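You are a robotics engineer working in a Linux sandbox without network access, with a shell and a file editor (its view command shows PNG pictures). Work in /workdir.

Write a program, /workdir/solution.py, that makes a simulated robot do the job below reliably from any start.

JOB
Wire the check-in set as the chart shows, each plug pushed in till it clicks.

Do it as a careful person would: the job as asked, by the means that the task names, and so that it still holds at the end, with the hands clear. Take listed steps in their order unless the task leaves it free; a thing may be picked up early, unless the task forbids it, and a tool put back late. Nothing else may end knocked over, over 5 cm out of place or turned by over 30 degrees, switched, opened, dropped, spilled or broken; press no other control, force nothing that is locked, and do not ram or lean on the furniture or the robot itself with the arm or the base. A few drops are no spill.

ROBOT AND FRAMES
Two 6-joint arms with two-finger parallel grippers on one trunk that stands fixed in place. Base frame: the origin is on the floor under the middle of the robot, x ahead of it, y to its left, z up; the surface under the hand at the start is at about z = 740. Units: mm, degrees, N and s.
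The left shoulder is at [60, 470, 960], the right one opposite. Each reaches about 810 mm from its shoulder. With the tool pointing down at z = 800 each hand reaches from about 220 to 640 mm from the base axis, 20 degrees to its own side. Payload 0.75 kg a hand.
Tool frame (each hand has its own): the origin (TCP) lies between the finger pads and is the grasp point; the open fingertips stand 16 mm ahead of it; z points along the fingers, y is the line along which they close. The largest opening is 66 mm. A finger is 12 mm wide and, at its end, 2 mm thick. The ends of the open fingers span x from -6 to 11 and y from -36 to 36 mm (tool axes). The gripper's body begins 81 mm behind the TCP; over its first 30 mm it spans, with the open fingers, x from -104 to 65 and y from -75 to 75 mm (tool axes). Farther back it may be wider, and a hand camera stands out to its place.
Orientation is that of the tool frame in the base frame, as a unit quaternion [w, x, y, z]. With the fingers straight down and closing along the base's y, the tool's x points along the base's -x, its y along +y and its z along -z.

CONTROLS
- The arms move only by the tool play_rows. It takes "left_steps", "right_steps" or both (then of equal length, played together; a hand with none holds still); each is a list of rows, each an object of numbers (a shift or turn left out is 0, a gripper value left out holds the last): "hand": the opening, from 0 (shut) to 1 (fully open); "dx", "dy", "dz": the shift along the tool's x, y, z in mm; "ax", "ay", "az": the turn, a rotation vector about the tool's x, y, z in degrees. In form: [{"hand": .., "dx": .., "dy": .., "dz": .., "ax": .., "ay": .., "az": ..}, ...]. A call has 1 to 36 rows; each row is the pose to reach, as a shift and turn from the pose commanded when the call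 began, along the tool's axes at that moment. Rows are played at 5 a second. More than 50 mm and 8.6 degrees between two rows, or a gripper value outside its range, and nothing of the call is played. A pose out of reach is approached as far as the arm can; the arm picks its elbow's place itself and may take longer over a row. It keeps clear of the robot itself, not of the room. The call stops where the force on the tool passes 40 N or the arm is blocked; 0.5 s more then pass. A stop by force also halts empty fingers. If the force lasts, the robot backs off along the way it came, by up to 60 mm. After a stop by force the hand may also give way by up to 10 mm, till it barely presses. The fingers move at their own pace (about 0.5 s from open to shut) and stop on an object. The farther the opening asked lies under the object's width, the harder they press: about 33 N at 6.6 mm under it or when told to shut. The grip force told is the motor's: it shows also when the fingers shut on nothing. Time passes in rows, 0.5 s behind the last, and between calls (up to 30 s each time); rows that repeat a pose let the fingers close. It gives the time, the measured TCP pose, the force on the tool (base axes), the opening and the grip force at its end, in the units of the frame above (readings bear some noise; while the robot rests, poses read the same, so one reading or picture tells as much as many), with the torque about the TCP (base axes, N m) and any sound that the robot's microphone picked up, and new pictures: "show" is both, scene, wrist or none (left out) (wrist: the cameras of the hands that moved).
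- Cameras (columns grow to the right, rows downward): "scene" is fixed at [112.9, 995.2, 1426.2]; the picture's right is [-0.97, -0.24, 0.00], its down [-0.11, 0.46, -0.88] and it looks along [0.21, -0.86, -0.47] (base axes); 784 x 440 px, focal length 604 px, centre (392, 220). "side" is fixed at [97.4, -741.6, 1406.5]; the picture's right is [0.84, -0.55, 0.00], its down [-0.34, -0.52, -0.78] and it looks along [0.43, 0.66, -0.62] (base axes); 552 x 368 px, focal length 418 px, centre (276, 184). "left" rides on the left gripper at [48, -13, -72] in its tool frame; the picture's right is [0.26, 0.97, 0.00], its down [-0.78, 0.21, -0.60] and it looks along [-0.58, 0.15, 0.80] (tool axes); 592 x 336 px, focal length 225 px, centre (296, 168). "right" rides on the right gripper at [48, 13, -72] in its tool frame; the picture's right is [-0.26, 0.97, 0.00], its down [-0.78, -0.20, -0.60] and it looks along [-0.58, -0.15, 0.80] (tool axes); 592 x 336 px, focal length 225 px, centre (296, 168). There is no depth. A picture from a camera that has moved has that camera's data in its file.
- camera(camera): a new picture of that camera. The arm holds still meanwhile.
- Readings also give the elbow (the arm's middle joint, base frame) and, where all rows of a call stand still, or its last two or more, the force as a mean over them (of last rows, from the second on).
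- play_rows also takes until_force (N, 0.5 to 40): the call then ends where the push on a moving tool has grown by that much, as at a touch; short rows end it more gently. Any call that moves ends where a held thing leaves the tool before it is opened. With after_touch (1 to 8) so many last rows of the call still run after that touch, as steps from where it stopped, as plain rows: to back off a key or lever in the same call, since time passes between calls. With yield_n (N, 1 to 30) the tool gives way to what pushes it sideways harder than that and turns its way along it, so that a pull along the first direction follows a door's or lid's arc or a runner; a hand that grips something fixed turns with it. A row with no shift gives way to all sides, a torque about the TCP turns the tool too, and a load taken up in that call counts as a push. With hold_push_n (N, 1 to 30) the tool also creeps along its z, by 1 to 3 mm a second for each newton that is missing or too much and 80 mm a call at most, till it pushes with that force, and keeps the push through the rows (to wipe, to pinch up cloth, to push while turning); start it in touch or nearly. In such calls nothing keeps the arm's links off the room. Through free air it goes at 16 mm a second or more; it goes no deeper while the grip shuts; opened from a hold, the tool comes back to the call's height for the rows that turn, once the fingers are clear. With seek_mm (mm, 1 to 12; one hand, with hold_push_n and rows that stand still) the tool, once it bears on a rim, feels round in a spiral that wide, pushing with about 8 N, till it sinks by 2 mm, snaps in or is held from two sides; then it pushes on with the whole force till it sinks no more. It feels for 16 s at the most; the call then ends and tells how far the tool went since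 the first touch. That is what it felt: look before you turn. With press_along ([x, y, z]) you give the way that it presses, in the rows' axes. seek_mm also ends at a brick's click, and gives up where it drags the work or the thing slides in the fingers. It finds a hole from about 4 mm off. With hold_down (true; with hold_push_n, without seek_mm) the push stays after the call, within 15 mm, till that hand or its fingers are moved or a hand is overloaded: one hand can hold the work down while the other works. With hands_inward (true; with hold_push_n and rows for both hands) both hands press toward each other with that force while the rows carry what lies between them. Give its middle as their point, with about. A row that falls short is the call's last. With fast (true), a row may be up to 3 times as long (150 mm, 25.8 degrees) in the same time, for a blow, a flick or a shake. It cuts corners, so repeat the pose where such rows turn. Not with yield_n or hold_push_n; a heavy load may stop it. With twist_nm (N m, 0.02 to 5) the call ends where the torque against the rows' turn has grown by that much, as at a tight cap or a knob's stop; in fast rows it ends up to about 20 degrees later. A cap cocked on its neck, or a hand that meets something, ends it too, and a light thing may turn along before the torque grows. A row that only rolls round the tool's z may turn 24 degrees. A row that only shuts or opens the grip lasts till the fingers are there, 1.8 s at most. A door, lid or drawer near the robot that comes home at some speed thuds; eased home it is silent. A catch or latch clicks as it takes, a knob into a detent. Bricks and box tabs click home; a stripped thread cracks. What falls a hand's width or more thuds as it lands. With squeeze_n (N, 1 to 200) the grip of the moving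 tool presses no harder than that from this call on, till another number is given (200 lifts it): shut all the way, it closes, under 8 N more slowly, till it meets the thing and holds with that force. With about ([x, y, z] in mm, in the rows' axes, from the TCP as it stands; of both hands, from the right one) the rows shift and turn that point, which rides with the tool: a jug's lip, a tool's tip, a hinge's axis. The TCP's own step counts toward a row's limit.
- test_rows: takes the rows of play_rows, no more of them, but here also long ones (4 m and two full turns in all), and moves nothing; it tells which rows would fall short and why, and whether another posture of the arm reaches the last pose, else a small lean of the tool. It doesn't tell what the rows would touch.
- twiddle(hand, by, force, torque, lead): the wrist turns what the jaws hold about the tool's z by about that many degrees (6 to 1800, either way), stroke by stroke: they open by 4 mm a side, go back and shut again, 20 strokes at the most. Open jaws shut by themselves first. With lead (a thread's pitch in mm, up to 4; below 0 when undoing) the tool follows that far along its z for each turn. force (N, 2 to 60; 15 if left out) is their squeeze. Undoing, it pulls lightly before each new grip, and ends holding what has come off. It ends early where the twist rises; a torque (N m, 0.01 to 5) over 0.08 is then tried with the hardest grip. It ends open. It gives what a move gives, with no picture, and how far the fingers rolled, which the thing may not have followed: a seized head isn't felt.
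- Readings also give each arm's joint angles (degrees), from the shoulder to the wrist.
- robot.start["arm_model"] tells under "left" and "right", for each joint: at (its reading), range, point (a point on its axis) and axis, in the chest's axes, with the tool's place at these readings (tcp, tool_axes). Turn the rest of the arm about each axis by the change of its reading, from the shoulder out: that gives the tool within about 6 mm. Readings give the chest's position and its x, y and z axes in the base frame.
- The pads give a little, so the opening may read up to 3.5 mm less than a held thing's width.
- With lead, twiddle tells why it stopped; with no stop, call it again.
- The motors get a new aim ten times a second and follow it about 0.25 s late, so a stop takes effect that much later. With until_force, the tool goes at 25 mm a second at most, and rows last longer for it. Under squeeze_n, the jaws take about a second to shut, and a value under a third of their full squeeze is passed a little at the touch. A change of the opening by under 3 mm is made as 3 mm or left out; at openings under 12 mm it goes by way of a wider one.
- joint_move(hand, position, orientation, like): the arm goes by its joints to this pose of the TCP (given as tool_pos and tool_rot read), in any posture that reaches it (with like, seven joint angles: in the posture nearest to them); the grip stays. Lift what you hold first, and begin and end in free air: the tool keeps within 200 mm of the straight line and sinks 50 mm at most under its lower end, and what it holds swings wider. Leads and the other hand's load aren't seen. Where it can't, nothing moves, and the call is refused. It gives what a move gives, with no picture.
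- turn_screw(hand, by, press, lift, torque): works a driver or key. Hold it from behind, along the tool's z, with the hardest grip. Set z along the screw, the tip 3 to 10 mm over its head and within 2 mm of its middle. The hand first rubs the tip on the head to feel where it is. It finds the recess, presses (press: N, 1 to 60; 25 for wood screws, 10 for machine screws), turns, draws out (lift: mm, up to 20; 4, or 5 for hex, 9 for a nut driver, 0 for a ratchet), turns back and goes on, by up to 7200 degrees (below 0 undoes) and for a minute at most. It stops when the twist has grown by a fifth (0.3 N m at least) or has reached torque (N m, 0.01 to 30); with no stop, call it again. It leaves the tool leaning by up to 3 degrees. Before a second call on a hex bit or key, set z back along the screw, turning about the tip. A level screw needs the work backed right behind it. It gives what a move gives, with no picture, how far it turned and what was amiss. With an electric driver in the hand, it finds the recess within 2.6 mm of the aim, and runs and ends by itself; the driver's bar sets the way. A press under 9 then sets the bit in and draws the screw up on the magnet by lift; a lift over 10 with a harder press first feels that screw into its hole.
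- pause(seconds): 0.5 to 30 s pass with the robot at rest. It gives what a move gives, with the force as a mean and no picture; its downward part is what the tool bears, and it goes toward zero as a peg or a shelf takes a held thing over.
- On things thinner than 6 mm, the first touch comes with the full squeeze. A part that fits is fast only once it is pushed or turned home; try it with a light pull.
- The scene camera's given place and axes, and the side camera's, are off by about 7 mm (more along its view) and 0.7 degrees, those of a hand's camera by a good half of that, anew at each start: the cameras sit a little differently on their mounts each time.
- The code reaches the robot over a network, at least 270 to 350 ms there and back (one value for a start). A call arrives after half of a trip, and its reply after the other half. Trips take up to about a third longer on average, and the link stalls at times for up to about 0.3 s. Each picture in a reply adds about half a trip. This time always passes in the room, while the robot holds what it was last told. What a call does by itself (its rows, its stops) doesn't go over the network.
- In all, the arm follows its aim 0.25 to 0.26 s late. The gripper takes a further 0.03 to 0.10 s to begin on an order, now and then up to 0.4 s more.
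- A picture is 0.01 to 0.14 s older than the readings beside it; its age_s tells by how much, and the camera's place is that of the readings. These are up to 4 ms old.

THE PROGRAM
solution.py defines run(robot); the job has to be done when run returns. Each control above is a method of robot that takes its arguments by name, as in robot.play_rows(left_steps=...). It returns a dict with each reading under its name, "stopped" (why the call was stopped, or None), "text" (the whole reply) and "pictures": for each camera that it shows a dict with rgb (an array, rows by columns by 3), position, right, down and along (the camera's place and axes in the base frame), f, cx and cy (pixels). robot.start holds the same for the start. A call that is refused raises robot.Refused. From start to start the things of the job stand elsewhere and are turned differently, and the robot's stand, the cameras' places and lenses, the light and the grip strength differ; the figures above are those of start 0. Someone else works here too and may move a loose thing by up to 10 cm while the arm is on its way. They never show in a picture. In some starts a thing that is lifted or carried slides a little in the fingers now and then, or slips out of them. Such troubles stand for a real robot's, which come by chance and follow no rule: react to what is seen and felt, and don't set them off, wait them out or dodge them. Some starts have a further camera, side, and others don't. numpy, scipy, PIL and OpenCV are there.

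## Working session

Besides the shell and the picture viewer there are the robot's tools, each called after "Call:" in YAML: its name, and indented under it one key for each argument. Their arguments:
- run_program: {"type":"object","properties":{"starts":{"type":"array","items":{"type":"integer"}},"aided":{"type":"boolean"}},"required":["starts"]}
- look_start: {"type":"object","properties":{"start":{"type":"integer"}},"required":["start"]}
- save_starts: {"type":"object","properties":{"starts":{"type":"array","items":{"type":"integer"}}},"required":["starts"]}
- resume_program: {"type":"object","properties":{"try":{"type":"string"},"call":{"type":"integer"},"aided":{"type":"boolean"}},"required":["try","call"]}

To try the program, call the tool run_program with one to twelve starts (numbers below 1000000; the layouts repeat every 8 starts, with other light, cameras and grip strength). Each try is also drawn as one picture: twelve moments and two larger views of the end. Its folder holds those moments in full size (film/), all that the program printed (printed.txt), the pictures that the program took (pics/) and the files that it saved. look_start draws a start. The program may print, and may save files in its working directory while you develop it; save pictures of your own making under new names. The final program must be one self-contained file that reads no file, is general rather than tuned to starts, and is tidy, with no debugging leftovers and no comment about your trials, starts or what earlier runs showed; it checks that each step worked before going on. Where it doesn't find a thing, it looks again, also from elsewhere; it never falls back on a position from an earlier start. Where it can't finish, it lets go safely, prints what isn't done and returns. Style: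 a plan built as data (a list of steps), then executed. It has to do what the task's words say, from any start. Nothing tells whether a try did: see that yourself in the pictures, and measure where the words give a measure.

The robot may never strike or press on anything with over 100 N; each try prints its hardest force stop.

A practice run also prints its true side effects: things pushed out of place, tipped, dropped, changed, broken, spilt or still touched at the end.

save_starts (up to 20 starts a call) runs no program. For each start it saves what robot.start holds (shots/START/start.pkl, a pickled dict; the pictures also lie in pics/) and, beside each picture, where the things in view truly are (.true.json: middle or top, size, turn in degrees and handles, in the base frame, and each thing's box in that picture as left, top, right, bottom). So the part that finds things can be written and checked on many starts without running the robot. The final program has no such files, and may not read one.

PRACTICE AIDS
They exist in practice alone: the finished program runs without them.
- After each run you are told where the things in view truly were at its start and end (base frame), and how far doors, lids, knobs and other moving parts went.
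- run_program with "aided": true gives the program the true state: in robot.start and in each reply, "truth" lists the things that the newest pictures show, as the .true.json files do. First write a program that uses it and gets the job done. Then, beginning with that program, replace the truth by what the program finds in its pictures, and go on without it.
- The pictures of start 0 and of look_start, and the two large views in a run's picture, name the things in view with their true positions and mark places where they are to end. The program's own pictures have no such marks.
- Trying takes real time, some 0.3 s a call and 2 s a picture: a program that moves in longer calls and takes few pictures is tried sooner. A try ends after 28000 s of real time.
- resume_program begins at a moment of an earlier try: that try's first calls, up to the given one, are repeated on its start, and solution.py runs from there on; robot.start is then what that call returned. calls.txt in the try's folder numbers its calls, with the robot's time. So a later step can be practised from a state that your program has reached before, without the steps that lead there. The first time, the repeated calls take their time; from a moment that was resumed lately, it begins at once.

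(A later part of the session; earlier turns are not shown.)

Call:
run_program:
  starts: [32,33,34,35,36,37,38,39,40,41,42,43]

```text
start 32: the program ran to its end; ended at 692 s after 239 calls; force stops 0; side effects: none; picture: runs/037_start32/film.png
truly, at the start (base frame, mm): blue lead middle [345.0, 101.0, 737.0]; blue plug middle [476.0, 86.0, 741.0], turned -116.0 degrees; blue plug middle [437.0, 5.0, 741.0], turned -116.0 degrees; red lead middle [356.0, 282.0, 737.0]; red plug middle [478.0, 232.0, 741.0], turned -132.0 degrees; red plug middle [418.0, 165.0, 741.0], turned -132.0 degrees; yellow lead middle [310.0, -294.0, 739.0]; yellow plug middle [432.0, -347.0, 741.0], turned -135.0 degrees; yellow plug middle [368.0, -411.0, 741.0], turned -132.0 degrees; green lead middle [310.0, -273.0, 739.0]; green plug middle [400.0, -176.0, 741.0], turned -64.0 degrees; green plug middle [441.0, -257.0, 742.0], turned -63.0 degrees; wiring chart middle [790.0, -160.0, 927.0], turned -101.0 degrees
truly, at the end (base frame, mm): blue lead middle [438.0, 64.0, 754.0]; blue plug middle [566.0, 177.0, 776.0], turned -100.0 degrees; blue plug middle [517.0, -86.0, 776.0], turned -101.0 degrees; red lead middle [412.0, -12.0, 755.0]; red plug middle [545.0, 64.0, 776.0], turned -101.0 degrees; red plug middle [509.0, -129.0, 776.0], turned -101.0 degrees; yellow lead middle [393.0, -140.0, 757.0]; yellow plug middle [525.0, -43.0, 776.0], turned -99.0 degrees; yellow plug middle [480.0, -279.0, 776.0], turned -101.0 degrees; green lead middle [368.0, -260.0, 754.0]; green plug middle [500.0, -173.0, 776.0], turned -100.0 degrees; green plug middle [458.0, -392.0, 776.0], turned -102.0 degrees
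All eight plugs have clicked in as the chart shows.

start 33: the program ran to its end; ended at 605 s after 206 calls; force stops 0; side effects: none; picture: runs/037_start33/film.png
truly, at the start (base frame, mm): blue lead middle [286.0, 25.0, 750.0]; blue plug middle [404.0, 85.0, 754.0], turned -83.0 degrees; blue plug middle [415.0, -5.0, 754.0], turned -83.0 degrees; red lead middle [357.0, 224.0, 750.0]; red plug middle [470.0, 293.0, 754.0], turned -79.0 degrees; red plug middle [488.0, 204.0, 754.0], turned -79.0 degrees; yellow lead middle [310.0, -289.0, 750.0]; yellow plug middle [420.0, -214.0, 754.0], turned -76.0 degrees; yellow plug middle [442.0, -302.0, 754.0], turned -76.0 degrees; green lead middle [339.0, -98.0, 750.0]; green plug middle [471.0, -86.0, 754.0], turned -105.0 degrees; green plug middle [448.0, -173.0, 754.0], turned -105.0 degrees
truly, at the end (base frame, mm): blue lead middle [414.0, 157.0, 770.0]; blue plug middle [525.0, 287.0, 789.0], turned -92.0 degrees; blue plug middle [515.0, 20.0, 788.0], turned -93.0 degrees; red lead middle [401.0, 79.0, 766.0]; red plug middle [521.0, 172.0, 789.0], turned -91.0 degrees; red plug middle [514.0, -24.0, 789.0], turned -92.0 degrees; yellow lead middle [402.0, -51.0, 770.0]; yellow plug middle [517.0, 63.0, 789.0], turned -91.0 degrees; yellow plug middle [509.0, -177.0, 789.0], turned -93.0 degrees; green lead middle [395.0, -177.0, 767.0]; green plug middle [512.0, -68.0, 788.0], turned -92.0 degrees; green plug middle [504.0, -292.0, 789.0], turned -93.0 degrees
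All eight plugs have clicked in as the chart shows.

start 34: the program ran to its end; ended at 619 s after 217 calls; force stops 0; side effects: none; picture: runs/037_start34/film.png
truly, at the start (base frame, mm): blue lead middle [330.0, 134.0, 753.0]; blue plug middle [447.0, 197.0, 757.0], turned -81.0 degrees; blue plug middle [461.0, 108.0, 757.0], turned -81.0 degrees; red lead middle [317.0, 275.0, 753.0]; red plug middle [436.0, 332.0, 757.0], turned -84.0 degrees; red plug middle [445.0, 242.0, 757.0], turned -84.0 degrees; yellow lead middle [371.0, -271.0, 753.0]; yellow plug middle [439.0, -157.0, 757.0], turned -50.0 degrees; yellow plug middle [496.0, -226.0, 757.0], turned -50.0 degrees; green lead middle [353.0, -106.0, 753.0]; green plug middle [429.0, 3.0, 757.0], turned -55.0 degrees; green plug middle [481.0, -71.0, 757.0], turned -55.0 degrees
truly, at the end (base frame, mm): blue lead middle [401.0, 192.0, 772.0]; blue plug middle [492.0, 338.0, 792.0], turned -84.0 degrees; blue plug middle [520.0, 72.0, 792.0], turned -84.0 degrees; red lead middle [398.0, 116.0, 771.0]; red plug middle [504.0, 224.0, 791.0], turned -84.0 degrees; red plug middle [524.0, 28.0, 792.0], turned -85.0 degrees; yellow lead middle [433.0, -44.0, 775.0]; yellow plug middle [515.0, 115.0, 792.0], turned -82.0 degrees; yellow plug middle [540.0, -125.0, 792.0], turned -83.0 degrees; green lead middle [435.0, -114.0, 770.0]; green plug middle [529.0, -16.0, 792.0], turned -84.0 degrees; green plug middle [552.0, -238.0, 792.0], turned -86.0 degrees
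All eight plugs have clicked in as the chart shows.

start 35: the program ran to its end; ended at 678 s after 228 calls; force stops 0; side effects: none; picture: runs/037_start35/film.png
truly, at the start (base frame, mm): blue lead middle [328.0, 77.0, 745.0]; blue plug middle [456.0, 110.0, 749.0], turned -95.0 degrees; blue plug middle [448.0, 20.0, 749.0], turned -95.0 degrees; red lead middle [268.0, 194.0, 745.0]; red plug middle [386.0, 255.0, 749.0], turned -83.0 degrees; red plug middle [398.0, 166.0, 749.0], turned -83.0 degrees; yellow lead middle [280.0, -153.0, 748.0]; yellow plug middle [410.0, -228.0, 749.0], turned -132.0 degrees; yellow plug middle [300.0, -276.0, 749.0], turned -145.0 degrees; green lead middle [281.0, -133.0, 746.0]; green plug middle [390.0, -66.0, 749.0], turned -81.0 degrees; green plug middle [417.0, -152.0, 750.0], turned -84.0 degrees
truly, at the end (base frame, mm): blue lead middle [439.0, 113.0, 762.0]; blue plug middle [560.0, 234.0, 784.0], turned -97.0 degrees; blue plug middle [526.0, -32.0, 784.0], turned -98.0 degrees; red lead middle [417.0, 35.0, 764.0]; red plug middle [545.0, 119.0, 784.0], turned -97.0 degrees; red plug middle [521.0, -76.0, 784.0], turned -97.0 degrees; yellow lead middle [407.0, -93.0, 764.0]; yellow plug middle [531.0, 11.0, 784.0], turned -96.0 degrees; yellow plug middle [501.0, -228.0, 785.0], turned -98.0 degrees; green lead middle [389.0, -217.0, 766.0]; green plug middle [487.0, -342.0, 784.0], turned 82.0 degrees; green plug middle [515.0, -120.0, 784.0], turned 83.0 degrees
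All eight plugs have clicked in as the chart shows.

start 36: the program ran to its end; ended at 628 s after 222 calls; force stops 0; side effects: none; picture: runs/037_start36/film.png
truly, at the start (base frame, mm): blue lead middle [330.0, 158.0, 754.0]; blue plug middle [478.0, 177.0, 756.0], turned -98.0 degrees; blue plug middle [411.0, 48.0, 756.0], turned -118.0 degrees; red lead middle [281.0, 249.0, 753.0]; red plug middle [348.0, 347.0, 756.0], turned -51.0 degrees; red plug middle [369.0, 340.0, 756.0], turned -27.0 degrees; yellow lead middle [293.0, -164.0, 752.0]; yellow plug middle [410.0, -101.0, 756.0], turned -82.0 degrees; yellow plug middle [423.0, -191.0, 756.0], turned -82.0 degrees; green lead middle [349.0, 58.0, 752.0]; green plug middle [459.0, 141.0, 756.0], turned -73.0 degrees; green plug middle [478.0, 44.0, 756.0], turned -74.0 degrees
truly, at the end (base frame, mm): blue lead middle [412.0, 218.0, 768.0]; blue plug middle [503.0, 362.0, 791.0], turned -81.0 degrees; blue plug middle [530.0, 97.0, 791.0], turned -85.0 degrees; red lead middle [430.0, 142.0, 773.0]; red plug middle [535.0, 53.0, 791.0], turned -86.0 degrees; red plug middle [515.0, 248.0, 791.0], turned -84.0 degrees; yellow lead middle [431.0, 0.0, 772.0]; yellow plug middle [526.0, 140.0, 791.0], turned -83.0 degrees; yellow plug middle [551.0, -100.0, 791.0], turned -84.0 degrees; green lead middle [438.0, -113.0, 770.0]; green plug middle [540.0, 8.0, 791.0], turned -84.0 degrees; green plug middle [562.0, -214.0, 791.0], turned -86.0 degrees
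All eight plugs have clicked in as the chart shows.

start 37: the program ran to its end; ended at 739 s after 258 calls; force stops 1, the hardest at 40 N; side effects: none; picture: runs/037_start37/film.png
truly, at the start (base frame, mm): blue lead middle [325.0, -22.0, 751.0]; blue plug middle [428.0, 61.0, 754.0], turned -71.0 degrees; blue plug middle [458.0, -24.0, 754.0], turned -72.0 degrees; red lead middle [308.0, 285.0, 750.0]; red plug middle [433.0, 329.0, 754.0], turned -90.0 degrees; red plug middle [432.0, 239.0, 754.0], turned -90.0 degrees; yellow lead middle [311.0, -257.0, 750.0]; yellow plug middle [392.0, -152.0, 754.0], turned -57.0 degrees; yellow plug middle [441.0, -227.0, 754.0], turned -57.0 degrees; green lead middle [352.0, 53.0, 750.0]; green plug middle [474.0, 105.0, 754.0], turned -87.0 degrees; green plug middle [479.0, 15.0, 754.0], turned -87.0 degrees
truly, at the end (base frame, mm): blue lead middle [392.0, 207.0, 769.0]; blue plug middle [483.0, 352.0, 789.0], turned -82.0 degrees; blue plug middle [512.0, 87.0, 788.0], turned -85.0 degrees; red lead middle [391.0, 128.0, 766.0]; red plug middle [495.0, 238.0, 789.0], turned -82.0 degrees; red plug middle [517.0, 43.0, 789.0], turned -84.0 degrees; yellow lead middle [410.0, -1.0, 769.0]; yellow plug middle [507.0, 130.0, 789.0], turned -83.0 degrees; yellow plug middle [533.0, -109.0, 789.0], turned -84.0 degrees; green lead middle [433.0, -95.0, 764.0]; green plug middle [522.0, -1.0, 789.0], turned -84.0 degrees; green plug middle [545.0, -223.0, 789.0], turned -85.0 degrees
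All eight plugs have clicked in as the chart shows.

start 38: the program ran to its end; ended at 617 s after 224 calls; force stops 0; side effects: none; picture: runs/037_start38/film.png
truly, at the start (base frame, mm): blue lead middle [341.0, 23.0, 737.0]; blue plug middle [474.0, 34.0, 741.0], turned -105.0 degrees; blue plug middle [451.0, -53.0, 741.0], turned -105.0 degrees; red lead middle [387.0, 183.0, 737.0]; red plug middle [520.0, 175.0, 741.0], turned -113.0 degrees; red plug middle [484.0, 92.0, 741.0], turned -113.0 degrees; yellow lead middle [265.0, -202.0, 738.0]; yellow plug middle [398.0, -199.0, 741.0], turned -108.0 degrees; yellow plug middle [369.0, -285.0, 741.0], turned -109.0 degrees; green lead middle [305.0, -174.0, 737.0]; green plug middle [436.0, -151.0, 741.0], turned -100.0 degrees; green plug middle [421.0, -239.0, 741.0], turned -100.0 degrees
truly, at the end (base frame, mm): blue lead middle [437.0, 51.0, 756.0]; blue plug middle [571.0, 160.0, 776.0], turned -103.0 degrees; blue plug middle [511.0, -101.0, 776.0], turned -103.0 degrees; red lead middle [409.0, -19.0, 754.0]; red plug middle [544.0, 48.0, 775.0], turned -102.0 degrees; red plug middle [501.0, -144.0, 776.0], turned -104.0 degrees; yellow lead middle [385.0, -155.0, 754.0]; yellow plug middle [521.0, -59.0, 776.0], turned -102.0 degrees; yellow plug middle [467.0, -293.0, 776.0], turned -104.0 degrees; green lead middle [358.0, -265.0, 753.0]; green plug middle [491.0, -187.0, 776.0], turned -103.0 degrees; green plug middle [441.0, -405.0, 776.0], turned -105.0 degrees
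All eight plugs have clicked in as the chart shows.

start 39: the program ran to its end; ended at 642 s after 223 calls; force stops 0; side effects: none; picture: runs/037_start39/film.png
truly, at the start (base frame, mm): blue lead middle [281.0, 70.0, 735.0]; blue plug middle [411.0, 29.0, 738.0], turned -127.0 degrees; blue plug middle [348.0, -43.0, 739.0], turned -127.0 degrees; red lead middle [343.0, 215.0, 734.0]; red plug middle [475.0, 211.0, 738.0], turned -112.0 degrees; red plug middle [442.0, 127.0, 738.0], turned -111.0 degrees; yellow lead middle [268.0, -287.0, 734.0]; yellow plug middle [396.0, -252.0, 738.0], turned -95.0 degrees; yellow plug middle [388.0, -342.0, 738.0], turned -95.0 degrees; green lead middle [335.0, -56.0, 734.0]; green plug middle [468.0, -60.0, 738.0], turned -112.0 degrees; green plug middle [434.0, -144.0, 738.0], turned -112.0 degrees
truly, at the end (base frame, mm): blue lead middle [425.0, 101.0, 754.0]; blue plug middle [544.0, 227.0, 773.0], turned -96.0 degrees; blue plug middle [516.0, -40.0, 773.0], turned -96.0 degrees; red lead middle [406.0, 28.0, 752.0]; red plug middle [532.0, 112.0, 773.0], turned -96.0 degrees; red plug middle [512.0, -84.0, 773.0], turned -96.0 degrees; yellow lead middle [397.0, -106.0, 752.0]; yellow plug middle [519.0, 3.0, 773.0], turned -93.0 degrees; yellow plug middle [496.0, -236.0, 773.0], turned -96.0 degrees; green lead middle [384.0, -224.0, 751.0]; green plug middle [507.0, -128.0, 773.0], turned -96.0 degrees; green plug middle [484.0, -350.0, 773.0], turned -97.0 degrees
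All eight plugs have clicked in as the chart shows.

start 40: the program ran to its end; ended at 618 s after 217 calls; force stops 0; side effects: none; picture: runs/037_start40/film.png
truly, at the start (base frame, mm): blue lead middle [345.0, 101.0, 752.0]; blue plug middle [476.0, 86.0, 756.0], turned -116.0 degrees; blue plug middle [437.0, 5.0, 756.0], turned -116.0 degrees; red lead middle [356.0, 282.0, 752.0]; red plug middle [478.0, 232.0, 756.0], turned -132.0 degrees; red plug middle [418.0, 165.0, 756.0], turned -132.0 degrees; yellow lead middle [310.0, -294.0, 754.0]; yellow plug middle [432.0, -347.0, 756.0], turned -135.0 degrees; yellow plug middle [368.0, -411.0, 756.0], turned -132.0 degrees; green lead middle [310.0, -273.0, 754.0]; green plug middle [400.0, -176.0, 756.0], turned -64.0 degrees; green plug middle [441.0, -257.0, 757.0], turned -63.0 degrees
truly, at the end (base frame, mm): blue lead middle [438.0, 65.0, 770.0]; blue plug middle [566.0, 177.0, 791.0], turned -100.0 degrees; blue plug middle [517.0, -85.0, 791.0], turned -102.0 degrees; red lead middle [412.0, -11.0, 770.0]; red plug middle [545.0, 64.0, 791.0], turned -100.0 degrees; red plug middle [509.0, -129.0, 791.0], turned -101.0 degrees; yellow lead middle [394.0, -140.0, 772.0]; yellow plug middle [525.0, -43.0, 791.0], turned -100.0 degrees; yellow plug middle [480.0, -279.0, 791.0], turned -101.0 degrees; green lead middle [368.0, -261.0, 769.0]; green plug middle [500.0, -173.0, 791.0], turned -100.0 degrees; green plug middle [459.0, -392.0, 791.0], turned -103.0 degrees
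All eight plugs have clicked in as the chart shows.

start 41: the program ran to its end; ended at 633 s after 222 calls; force stops 1, the hardest at 40 N; side effects: none; picture: runs/037_start41/film.png
truly, at the start (base frame, mm): blue lead middle [286.0, 25.0, 748.0]; blue plug middle [404.0, 85.0, 752.0], turned -83.0 degrees; blue plug middle [415.0, -5.0, 752.0], turned -83.0 degrees; red lead middle [357.0, 224.0, 748.0]; red plug middle [470.0, 293.0, 752.0], turned -79.0 degrees; red plug middle [488.0, 204.0, 752.0], turned -79.0 degrees; yellow lead middle [310.0, -289.0, 748.0]; yellow plug middle [420.0, -214.0, 752.0], turned -76.0 degrees; yellow plug middle [442.0, -302.0, 752.0], turned -76.0 degrees; green lead middle [339.0, -98.0, 748.0]; green plug middle [471.0, -85.0, 752.0], turned -104.0 degrees; green plug middle [448.0, -173.0, 752.0], turned -104.0 degrees
truly, at the end (base frame, mm): blue lead middle [414.0, 156.0, 768.0]; blue plug middle [524.0, 287.0, 787.0], turned -91.0 degrees; blue plug middle [515.0, 20.0, 787.0], turned -93.0 degrees; red lead middle [401.0, 78.0, 765.0]; red plug middle [521.0, 172.0, 787.0], turned -91.0 degrees; red plug middle [514.0, -24.0, 787.0], turned -93.0 degrees; yellow lead middle [402.0, -51.0, 769.0]; yellow plug middle [517.0, 63.0, 787.0], turned -91.0 degrees; yellow plug middle [509.0, -177.0, 787.0], turned -93.0 degrees; green lead middle [396.0, -177.0, 765.0]; green plug middle [512.0, -68.0, 786.0], turned -92.0 degrees; green plug middle [505.0, -292.0, 787.0], turned -92.0 degrees
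All eight plugs have clicked in as the chart shows.

start 42: the program ran to its end; ended at 641 s after 224 calls; force stops 0; side effects: none; picture: runs/037_start42/film.png
truly, at the start (base frame, mm): blue lead middle [330.0, 134.0, 745.0]; blue plug middle [447.0, 197.0, 749.0], turned -81.0 degrees; blue plug middle [461.0, 108.0, 749.0], turned -81.0 degrees; red lead middle [317.0, 275.0, 745.0]; red plug middle [436.0, 332.0, 749.0], turned -84.0 degrees; red plug middle [445.0, 242.0, 749.0], turned -84.0 degrees; yellow lead middle [371.0, -271.0, 745.0]; yellow plug middle [439.0, -157.0, 749.0], turned -50.0 degrees; yellow plug middle [496.0, -226.0, 749.0], turned -50.0 degrees; green lead middle [353.0, -106.0, 745.0]; green plug middle [429.0, 3.0, 749.0], turned -55.0 degrees; green plug middle [481.0, -71.0, 749.0], turned -55.0 degrees
truly, at the end (base frame, mm): blue lead middle [401.0, 192.0, 765.0]; blue plug middle [491.0, 338.0, 785.0], turned -84.0 degrees; blue plug middle [520.0, 72.0, 784.0], turned -84.0 degrees; red lead middle [398.0, 117.0, 763.0]; red plug middle [504.0, 224.0, 784.0], turned -84.0 degrees; red plug middle [524.0, 28.0, 784.0], turned -85.0 degrees; yellow lead middle [430.0, -43.0, 767.0]; yellow plug middle [515.0, 114.0, 784.0], turned -81.0 degrees; yellow plug middle [540.0, -125.0, 784.0], turned -83.0 degrees; green lead middle [434.0, -110.0, 764.0]; green plug middle [529.0, -16.0, 783.0], turned -84.0 degrees; green plug middle [551.0, -238.0, 784.0], turned -88.0 degrees
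All eight plugs have clicked in as the chart shows.

start 43: the program ran to its end; ended at 716 s after 231 calls; force stops 0; side effects: none; picture: runs/037_start43/film.png
truly, at the start (base frame, mm): blue lead middle [328.0, 77.0, 739.0]; blue plug middle [456.0, 110.0, 743.0], turned -95.0 degrees; blue plug middle [448.0, 20.0, 743.0], turned -95.0 degrees; red lead middle [268.0, 194.0, 739.0]; red plug middle [386.0, 255.0, 743.0], turned -83.0 degrees; red plug middle [398.0, 166.0, 743.0], turned -83.0 degrees; yellow lead middle [280.0, -153.0, 742.0]; yellow plug middle [410.0, -228.0, 743.0], turned -132.0 degrees; yellow plug middle [300.0, -276.0, 743.0], turned -145.0 degrees; green lead middle [281.0, -133.0, 740.0]; green plug middle [390.0, -66.0, 743.0], turned -81.0 degrees; green plug middle [417.0, -152.0, 744.0], turned -84.0 degrees
truly, at the end (base frame, mm): blue lead middle [439.0, 114.0, 756.0]; blue plug middle [560.0, 233.0, 778.0], turned -97.0 degrees; blue plug middle [526.0, -32.0, 778.0], turned -98.0 degrees; red lead middle [417.0, 36.0, 758.0]; red plug middle [545.0, 119.0, 778.0], turned -97.0 degrees; red plug middle [520.0, -76.0, 778.0], turned -98.0 degrees; yellow lead middle [406.0, -99.0, 759.0]; yellow plug middle [531.0, 10.0, 778.0], turned -95.0 degrees; yellow plug middle [501.0, -228.0, 779.0], turned -97.0 degrees; green lead middle [445.0, -216.0, 773.0]; green plug middle [515.0, -120.0, 778.0], turned 82.0 degrees; green plug middle [487.0, -342.0, 778.0], turned 82.0 degrees
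All eight plugs have clicked in as the chart shows.
```

View /workdir/runs/037_start43/film.png

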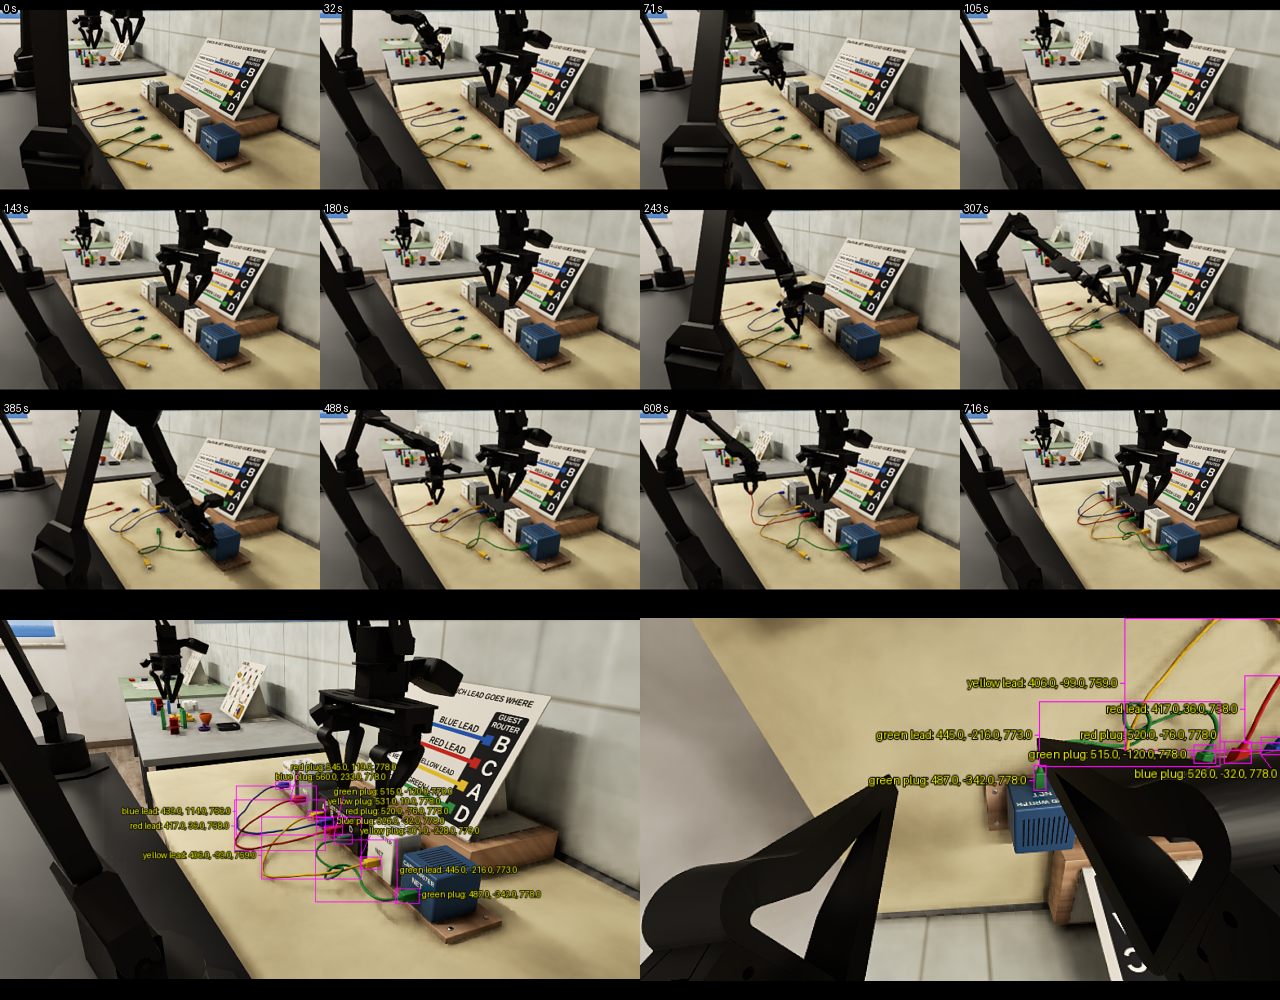

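```bash
cd /workdir && ls runs/037_start43 runs/037_start43/film; head -c 600 runs/037_start43/calls.txt; for r in runs/037_start*; do echo "$r: $(grep -ci 'snap\|click' $r/calls.txt) clicks, $(grep -ci 'thud' $r/calls.txt) thuds, $(grep -ci 'left the tool\|leaves' $r/calls.txt) slips, $(grep -ci 'stop' $r/calls.txt) stops"; done
```

```text
runs/037_start43:
calls.txt
film
film.png
pics
printed.txt
solution.py

runs/037_start43/film:
00_0s.png
01_32s.png
02_71s.png
03_105s.png
04_143s.png
05_180s.png
06_243s.png
07_307s.png
08_385s.png
09_488s.png
10_608s.png
11_716s.png
1 8.0 s play_rows
2 16.1 s play_rows
3 18.7 s play_rows
4 19.9 s play_rows
5 21.6 s play_rows
6 24.1 s play_rows
7 32.5 s play_rows
8 36.1 s play_rows
9 45.8 s play_rows
10 49.4 s play_rows
11 50.7 s play_rows
12 52.5 s play_rows
13 55.0 s play_rows
14 63.4 s play_rows
15 67.1 s play_rows
16 70.6 s play_rows
17 75.6 s play_rows
18 80.2 s play_rows
19 85.6 s play_rows
20 90.0 s play_rows
21 95.0 s play_rows
22 99.5 s play_rows
23 104.6 s play_rows
24 108.7 s play_rows
25 113.4 s play_rows
26 118.1 s play_rows
27 123.7 s play_rows
28 127.9 s play_rows
29 132.9 s play_rows
30 137.6 s play_rows
31runs/037_start32: 0 clicks, 0 thuds, 0 slips, 0 stops
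runs/037_start33: 0 clicks, 0 thuds, 0 slips, 0 stops
runs/037_start34: 0 clicks, 0 thuds, 0 slips, 0 stops
runs/037_start35: 0 clicks, 0 thuds, 0 slips, 0 stops
runs/037_start36: 0 clicks, 0 thuds, 0 slips, 0 stops
runs/037_start37: 0 clicks, 0 thuds, 0 slips, 0 stops
runs/037_start38: 0 clicks, 0 thuds, 0 slips, 0 stops
runs/037_start39: 0 clicks, 0 thuds, 0 slips, 0 stops
runs/037_start40: 0 clicks, 0 thuds, 0 slips, 0 stops
runs/037_start41: 0 clicks, 0 thuds, 0 slips, 0 stops
runs/037_start42: 0 clicks, 0 thuds, 0 slips, 0 stops
runs/037_start43: 0 clicks, 0 thuds, 0 slips, 0 stops
```

```bash
cd /workdir && cmp solution.py runs/037_start43/solution.py && echo "same file as was run"; grep -n -i "trial\|earlier run\|start [0-9]\|layout\|debug\|TODO\|truth\|aided\|print(" solution.py; echo ---; grep -n '#\|"""' solution.py | sed -n 1,175p | grep -v -- '-----' | cut -c1-165
```

```text
same file as was run
1973:            print(f"Not done: the wiring had to stop, as {setback}.")
1980:            print(f"Not done: the {self.wanted[socket]} plug for {socket} ({reason}).")
1982:            print("All eight plugs have clicked in as the chart shows.")
---
1:"""Wires the check-in set as its chart shows.
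6:"""
19:# Poses (4 x 4 matrices, mm) and cameras
26:    """A pose from a place and angles in degrees; a positive pitch dips the x axis."""
34:    """Yaw, pitch and roll of a pose, in degrees."""
50:    """A pose from a shift (mm) and a rotation vector (radians)."""
62:    """The covariance of a twist with these standard deviations."""
83:    """The best of (cost, choice) pairs, or (inf, None). The surcharge is reckoned only where it can matter."""
93:    """A picture with its lens. Points are given in the camera's own frame."""
113:        """The pixels hidden by convex solids whose frame has the pose T in the camera's."""
123:        """Points along the outer outline of convex solids: in 3-D, as pixels, their normals and solids."""
149:    """A picture, the pixels that the hand leaves free, and the set's pose in the camera's frame."""
165:    """An image's values at a list or a grid of pixels; zero outside it."""
175:    """Where an image falls most steeply along each normal: the offset in pixels and the slope."""
188:    """Robustly refine T, the pose of a thing in the camera's frame, so that its points fall on the pixels.
192:    """
220:# What the set and the chart look like
221:#
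222:# Set frame: the origin lies amid the router's ports, x runs into the boxes,
223:# y to the left and z up. A drawing's (u, v) is (-y, z) in the plane x = 0.
226:# Bold capitals as advance and pen strokes (x, y, x, y, ...), in hundredths of the type size.
250:# Name: middle (u), half width, top (v), shade of the case and of its print, size and baseline of the name.
258:# Name: its box, middle (u), and the label above it with size and baseline.
269:TABLE = -41.5  # height of the table top in the set frame
272:CHART = pose([247.5, 0, 152.6], pitch=30)  # about where the chart leans behind the boxes
281:    """A flat thing drawn in shades of grey, with a mask of where its look is known."""
308:        """Shade and mask at a coarser scale, and the matrix from their pixels to points in the drawing's frame."""
318:        """Shade and mask as a camera would see them, T being the drawing's pose in its frame."""
345:    """The chart's form, with the given device names and port letters in its rows."""
372:    """The band of an image between two blurs, reckoned from the masked pixels alone."""
380:    """Slide a drawing over candidate planes (poses in the camera's frame); gives the best score and pose."""
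404:    """Match small tiles of a picture to the drawing as seen at T; gives points, pixels and weights."""
443:    """Refine a drawing's pose in the camera's frame; gives it, its covariance and the count of tiles that agree."""
454:# The fingers in the hand's own camera
458:PAD = np.array([3.0, 0, 10.0])  # where a plug's middle is held, in the tool frame
467:    """Both fingers as convex solids in the tool frame."""
472:    """The tool's pose in its camera's frame, from the dark fingers' outline in (picture, opening) pairs.
475:    """
501:# Plugs. A plug's frame lies in the middle of its body, x toward its nose, z toward its contacts.
518:STUB = np.r_[ring(-23.5, 2.3), ring(-33, 2.3), ring(-43, 2.3)]  # the first, straight piece of its cable
520:SEAT_DEPTH = 11.0  # how far the tip is in when the plug has clicked
522:ALOFT = LYING + 8  # a plug above this rests on something other than the table
523:CLEAR = 1.7  # a plug that shows more clearly than this is beyond doubt
524:TOP = lattice(np.arange(-330, 100, 2), np.arange(-560, 561, 2), LYING)  # where a plug may lie
526:# Name: its chroma, and a mix of red, green and blue in which it stands out.
539:    clarity: float = 2.0  # how clearly it was seen, from 0 to 2
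540:    doubt: np.ndarray = None  # the covariance of its place
544:    """The pose of a plug whose tip is that deep in a socket."""
554:    """For each colour, the pixels that have it; the table's own tint is the reference."""
570:    """The outline of a plug's coloured part, but for what its cable or its nose hides: points, pixels and normals."""
577:    """Refine a plug's pose in the camera's frame by its outline.
580:    """
597:    """How much a colour mask looks like a plug at a place, for each of some shifts in the plug's frame.
600:    """
615:    """1 where a colour is, -1 where it is not, and 0 where the hand or another lead blocks the view."""
621:    """How clearly a plug shows near a spot, from 0 to 2, and its pose."""
636:    """With its boot hidden a plug looks alike both ways round, so go by the end at which the cable leaves it."""
643:    """The loose plugs of one colour, on the table or caught above it, the clearest first; hints are likely places."""
672:    """A picture tells a plug's bearing well and its range poorly: take that from the table or an earlier sight."""
685:    """How deep a view shows a plug of that colour to sit in a socket; zero if there is none."""
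697:# Leads, seen from above, and the order that keeps them from tangling
700:LEAD_LENGTH = 470  # from the middle of one plug to that of the other
701:SLACK_SPAN = 305  # plugs this far apart still lie at ease
702:TAUT_SPAN = 385  # beyond this, one drags the other along
706:    """Points 10 mm apart on the curve of a lead between two plug poses; a trailing plug turns with its cable."""
719:    """The pairs of indices at which two paths cross."""
728:    """The count of pixels at which one colour mask interrupts a line of another."""
740:    """One way that a lead lies: the pose of the plug meant for each of its sockets, and which of them are in."""
758:        """The path, drawn on beyond both plugs: what lies right before a nose may as well be under it."""
764:        """What can be done next, as (cost, socket, the lead afterwards).
767:        """
787:    """How much another lead, which may lie over this one, hinders a move; and whether the two cross afterwards."""
794:        cost += 3 * (len(met) % 2) * (len(passed) % 2)  # one gets hooked round the other
795:        for end in set(other.ends) - other.seated:  # a loose end gets carried along
802:    """The least hindered moves that seat all plugs, each a socket and the place to lay its plug aside, or None.
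805:    """
830:# Reading the chart
834:    """One choice for each row of scores, none twice, and how far that leads the next best way."""
841:    """The chart's rows as (device, colour, port), or None if it can't be read with certainty."""
878:# The arms
882:    """An arm as six turns: swing, shoulder, elbow, forearm roll, wrist bend and hand roll (radians)."""
896:        self.low[[2, 4]] = 12 * DEG, 10 * DEG  # short of a straight elbow or wrist
899:        """The frame after each turn, and last the tool's."""
913:        """The shift of a point of the tool, and the tool's turn, for each joint's turn (base axes)."""
919:        """The joints for a tool pose; for a pose out of reach the elbow comes out straight."""
930:        """Zero well inside the joints' ranges, growing toward their ends and infinite beyond."""
935:        """How strongly the arm's weight acts on each joint."""
940:    """A Kalman filter for where the set stands and how far the arms truly are from their readings.
944:    """
962:        """The tool's true pose in the set frame when the joints read q."""
969:        """The readings at which the tool truly has a pose given in the set frame."""
977:        """How the set's pose, as the arm's camera sees it, changes with the unknowns."""
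993:        """Take in a fit that began from the predicted pose and doubt, and moved it by the twist surprise."""
1002:        """Let the drift fade after the joints have turned by travel."""
1012:    """Poses on the straight way from start to end, at most step mm and turn degrees apart."""
1019:    """Joint angles evenly from start to end, each a row apart."""
1024:    """Moves one arm so that its readings reach given joint angles, in spite of sag and friction."""
1029:    STIFFNESS = np.array([80, 300, 300, 55, 75, 25]) * 1e3  # N mm per radian
1030:    MOST_LEAD = 64  # mm by which one joint's command may lead the tool before the arm counts as blocked
1055:        """Play commanded joint angles as rows; tells whether all of them were played."""
1077:        """The commands that take the readings along a path of joint angles."""
1085:        """Move along a path. A move through free air shows what the arm was last told, which no reading gives."""
1094:        """Head for q as if coming from before, leading by what the soft joints need for each force at the pads."""
1106:# What is known of the table, and what a hand can do there (all in the set frame)
1110:    """A step did not work out; it may be tried again."""
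1114:    """A plug can't be got at where it lies."""
1118:    """A step can't work out as things lie now."""
1122:    """Ranks the plugs of one colour that were just found and those known ones that a view has not ruled out."""
1130:    """The set, the plugs seen lying loose, the plugs that have clicked in, and where cables lie."""
1139:        self.recent = []  # views with their colour masks, since anything was last touched
1145:        """Bring the loose plugs and the cables up to date; gives the plugs that the view shows."""
1167:        """The colour of a plugged-in lead that would run between the fingers at a site and can't follow to a goal."""
1176:        """A site moved sideways and up to where all recent views show the cable that runs along it."""
1185:        """A measure of how far points on the table are from other leads' cables and from all plugs but one."""
1194:        """The points around a plug at which all recent views allow for a cable or another plug."""
1220:    """Which hand takes a plug, how far the fingers lean forward, and where along the lead and how turned they close."""
1231:        """The tool's pose for a plug at a place, shifted in the frame of the site."""
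1240:    """An arm with its camera and what it holds."""
1242:    HULL = np.r_[block(np.linspace(-104, 65, 7), np.linspace(-75, 75, 7), [-78]),  # gripper body
1243:                 block([35, 75], [-35, 0, 35], [-62, -100]),  # camera
1244:                 block([-10, 10], [-10, 10], [-200]),  # wrist
1245:                 block([-31], [0], [-60]), block([-27, 22], [0], [-42])]  # between the knuckles
1248:    NARROW, WIDE = 22, FULL_OPENING + 16  # the room to leave between the pads for gripping and for looking
1251:    GRIPPED = (12.0, 15.6)  # the opening with a plug, and nothing else, between the pads
1252:    ON_ITS_SIDE = 13.4  # a plug is a little thinner from top to bottom
1253:    # Try by try, how far to aim toward the arm's own side, as its swing lags, and up.
1255:    PUSHES = ((0.8, 6), (4, 12), (5.2, 18), (5.5, 24), (6, 30), (6, 36))  # once the tip is this deep, this force
1256:    WIGGLE = np.array([[0] * 10, [0, 0, 2.4, 2.4, 0, -2.4, -2.4, 0, 0, 0], [0, -4, -2, 2, 4, 2, -2, -4, 0, 0]]).T  # N
1260:        self.mount = None  # the tool's pose in the camera's frame
1261:        self.held = None  # a plug with its pose in the tool frame
1264:    # Moving
1271:        """Whether the hand keeps off the table, the trunk, the chart, the boxes and the seated plugs."""
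1288:        """The strain of a pose for looking: with open fingers, and with some room toward the boxes and below."""
1298:        """Move along straight legs, each a pose and the mm for a row; tells whether nothing stopped the move."""
1307:        """Move to a pose by a way that is clear of the set and the trunk, as low as that allows."""
1328:    # Seeing
1334:        """Find the camera's place on the hand from the fingers' outline."""
1349:        """Look for the row of boxes from one place after another, and tie this arm's readings to it."""
1369:        """The last picture, placed in the set frame by the boxes' fronts where it shows them."""
1383:        """The cost and the pose of the best way to look down on a point."""
1393:        """The plug as the last picture shows it, if it is near where it was."""
1397:                if turn > 90:  # a close view may show too little of the cable to tell the ends apart
1405:        """Find in the last picture how the plug sits between the fingers."""
1424:    # Handling plugs
1428:        """A shift from a grip's site, best that far forward, to where hand and plug pass up and down freely."""
1445:        """The place along a plug, the gap beside it and the height at which the fingers meet least."""
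1453:        """Look at a plug from close by, and from the side too if something lies near. Gives it and the obstacles."""
1473:        """Take a plug off the table.
1478:        """
1518:        """Take a cable that runs along a site, draw it to a place, let go and leave by the way the hand came."""
1532:        """Open the fingers a little and lift them clear; the plug comes to lie at or under the place."""
1549:        """The depth of the held plug's tip in a socket and how far it is off to the left and up."""
1556:        """Bring the tip straight up to a socket, with a look at each stop; tells whether it can go in from there."""
1567:        """Push or pull along a socket's axis, with a slight wiggle that keeps the plug from wedging."""
1573:        """Push harder and harder as long as the nose enters; tells whether the plug is home."""
1586:        return self.tip_in(socket)[0] > SEAT_DEPTH - 0.5  # it had clicked before
1589:        """Grip a plug where it sits in a socket."""
1600:        """Put the held plug into a socket and let go, or else draw it back; tells whether it went home."""
```

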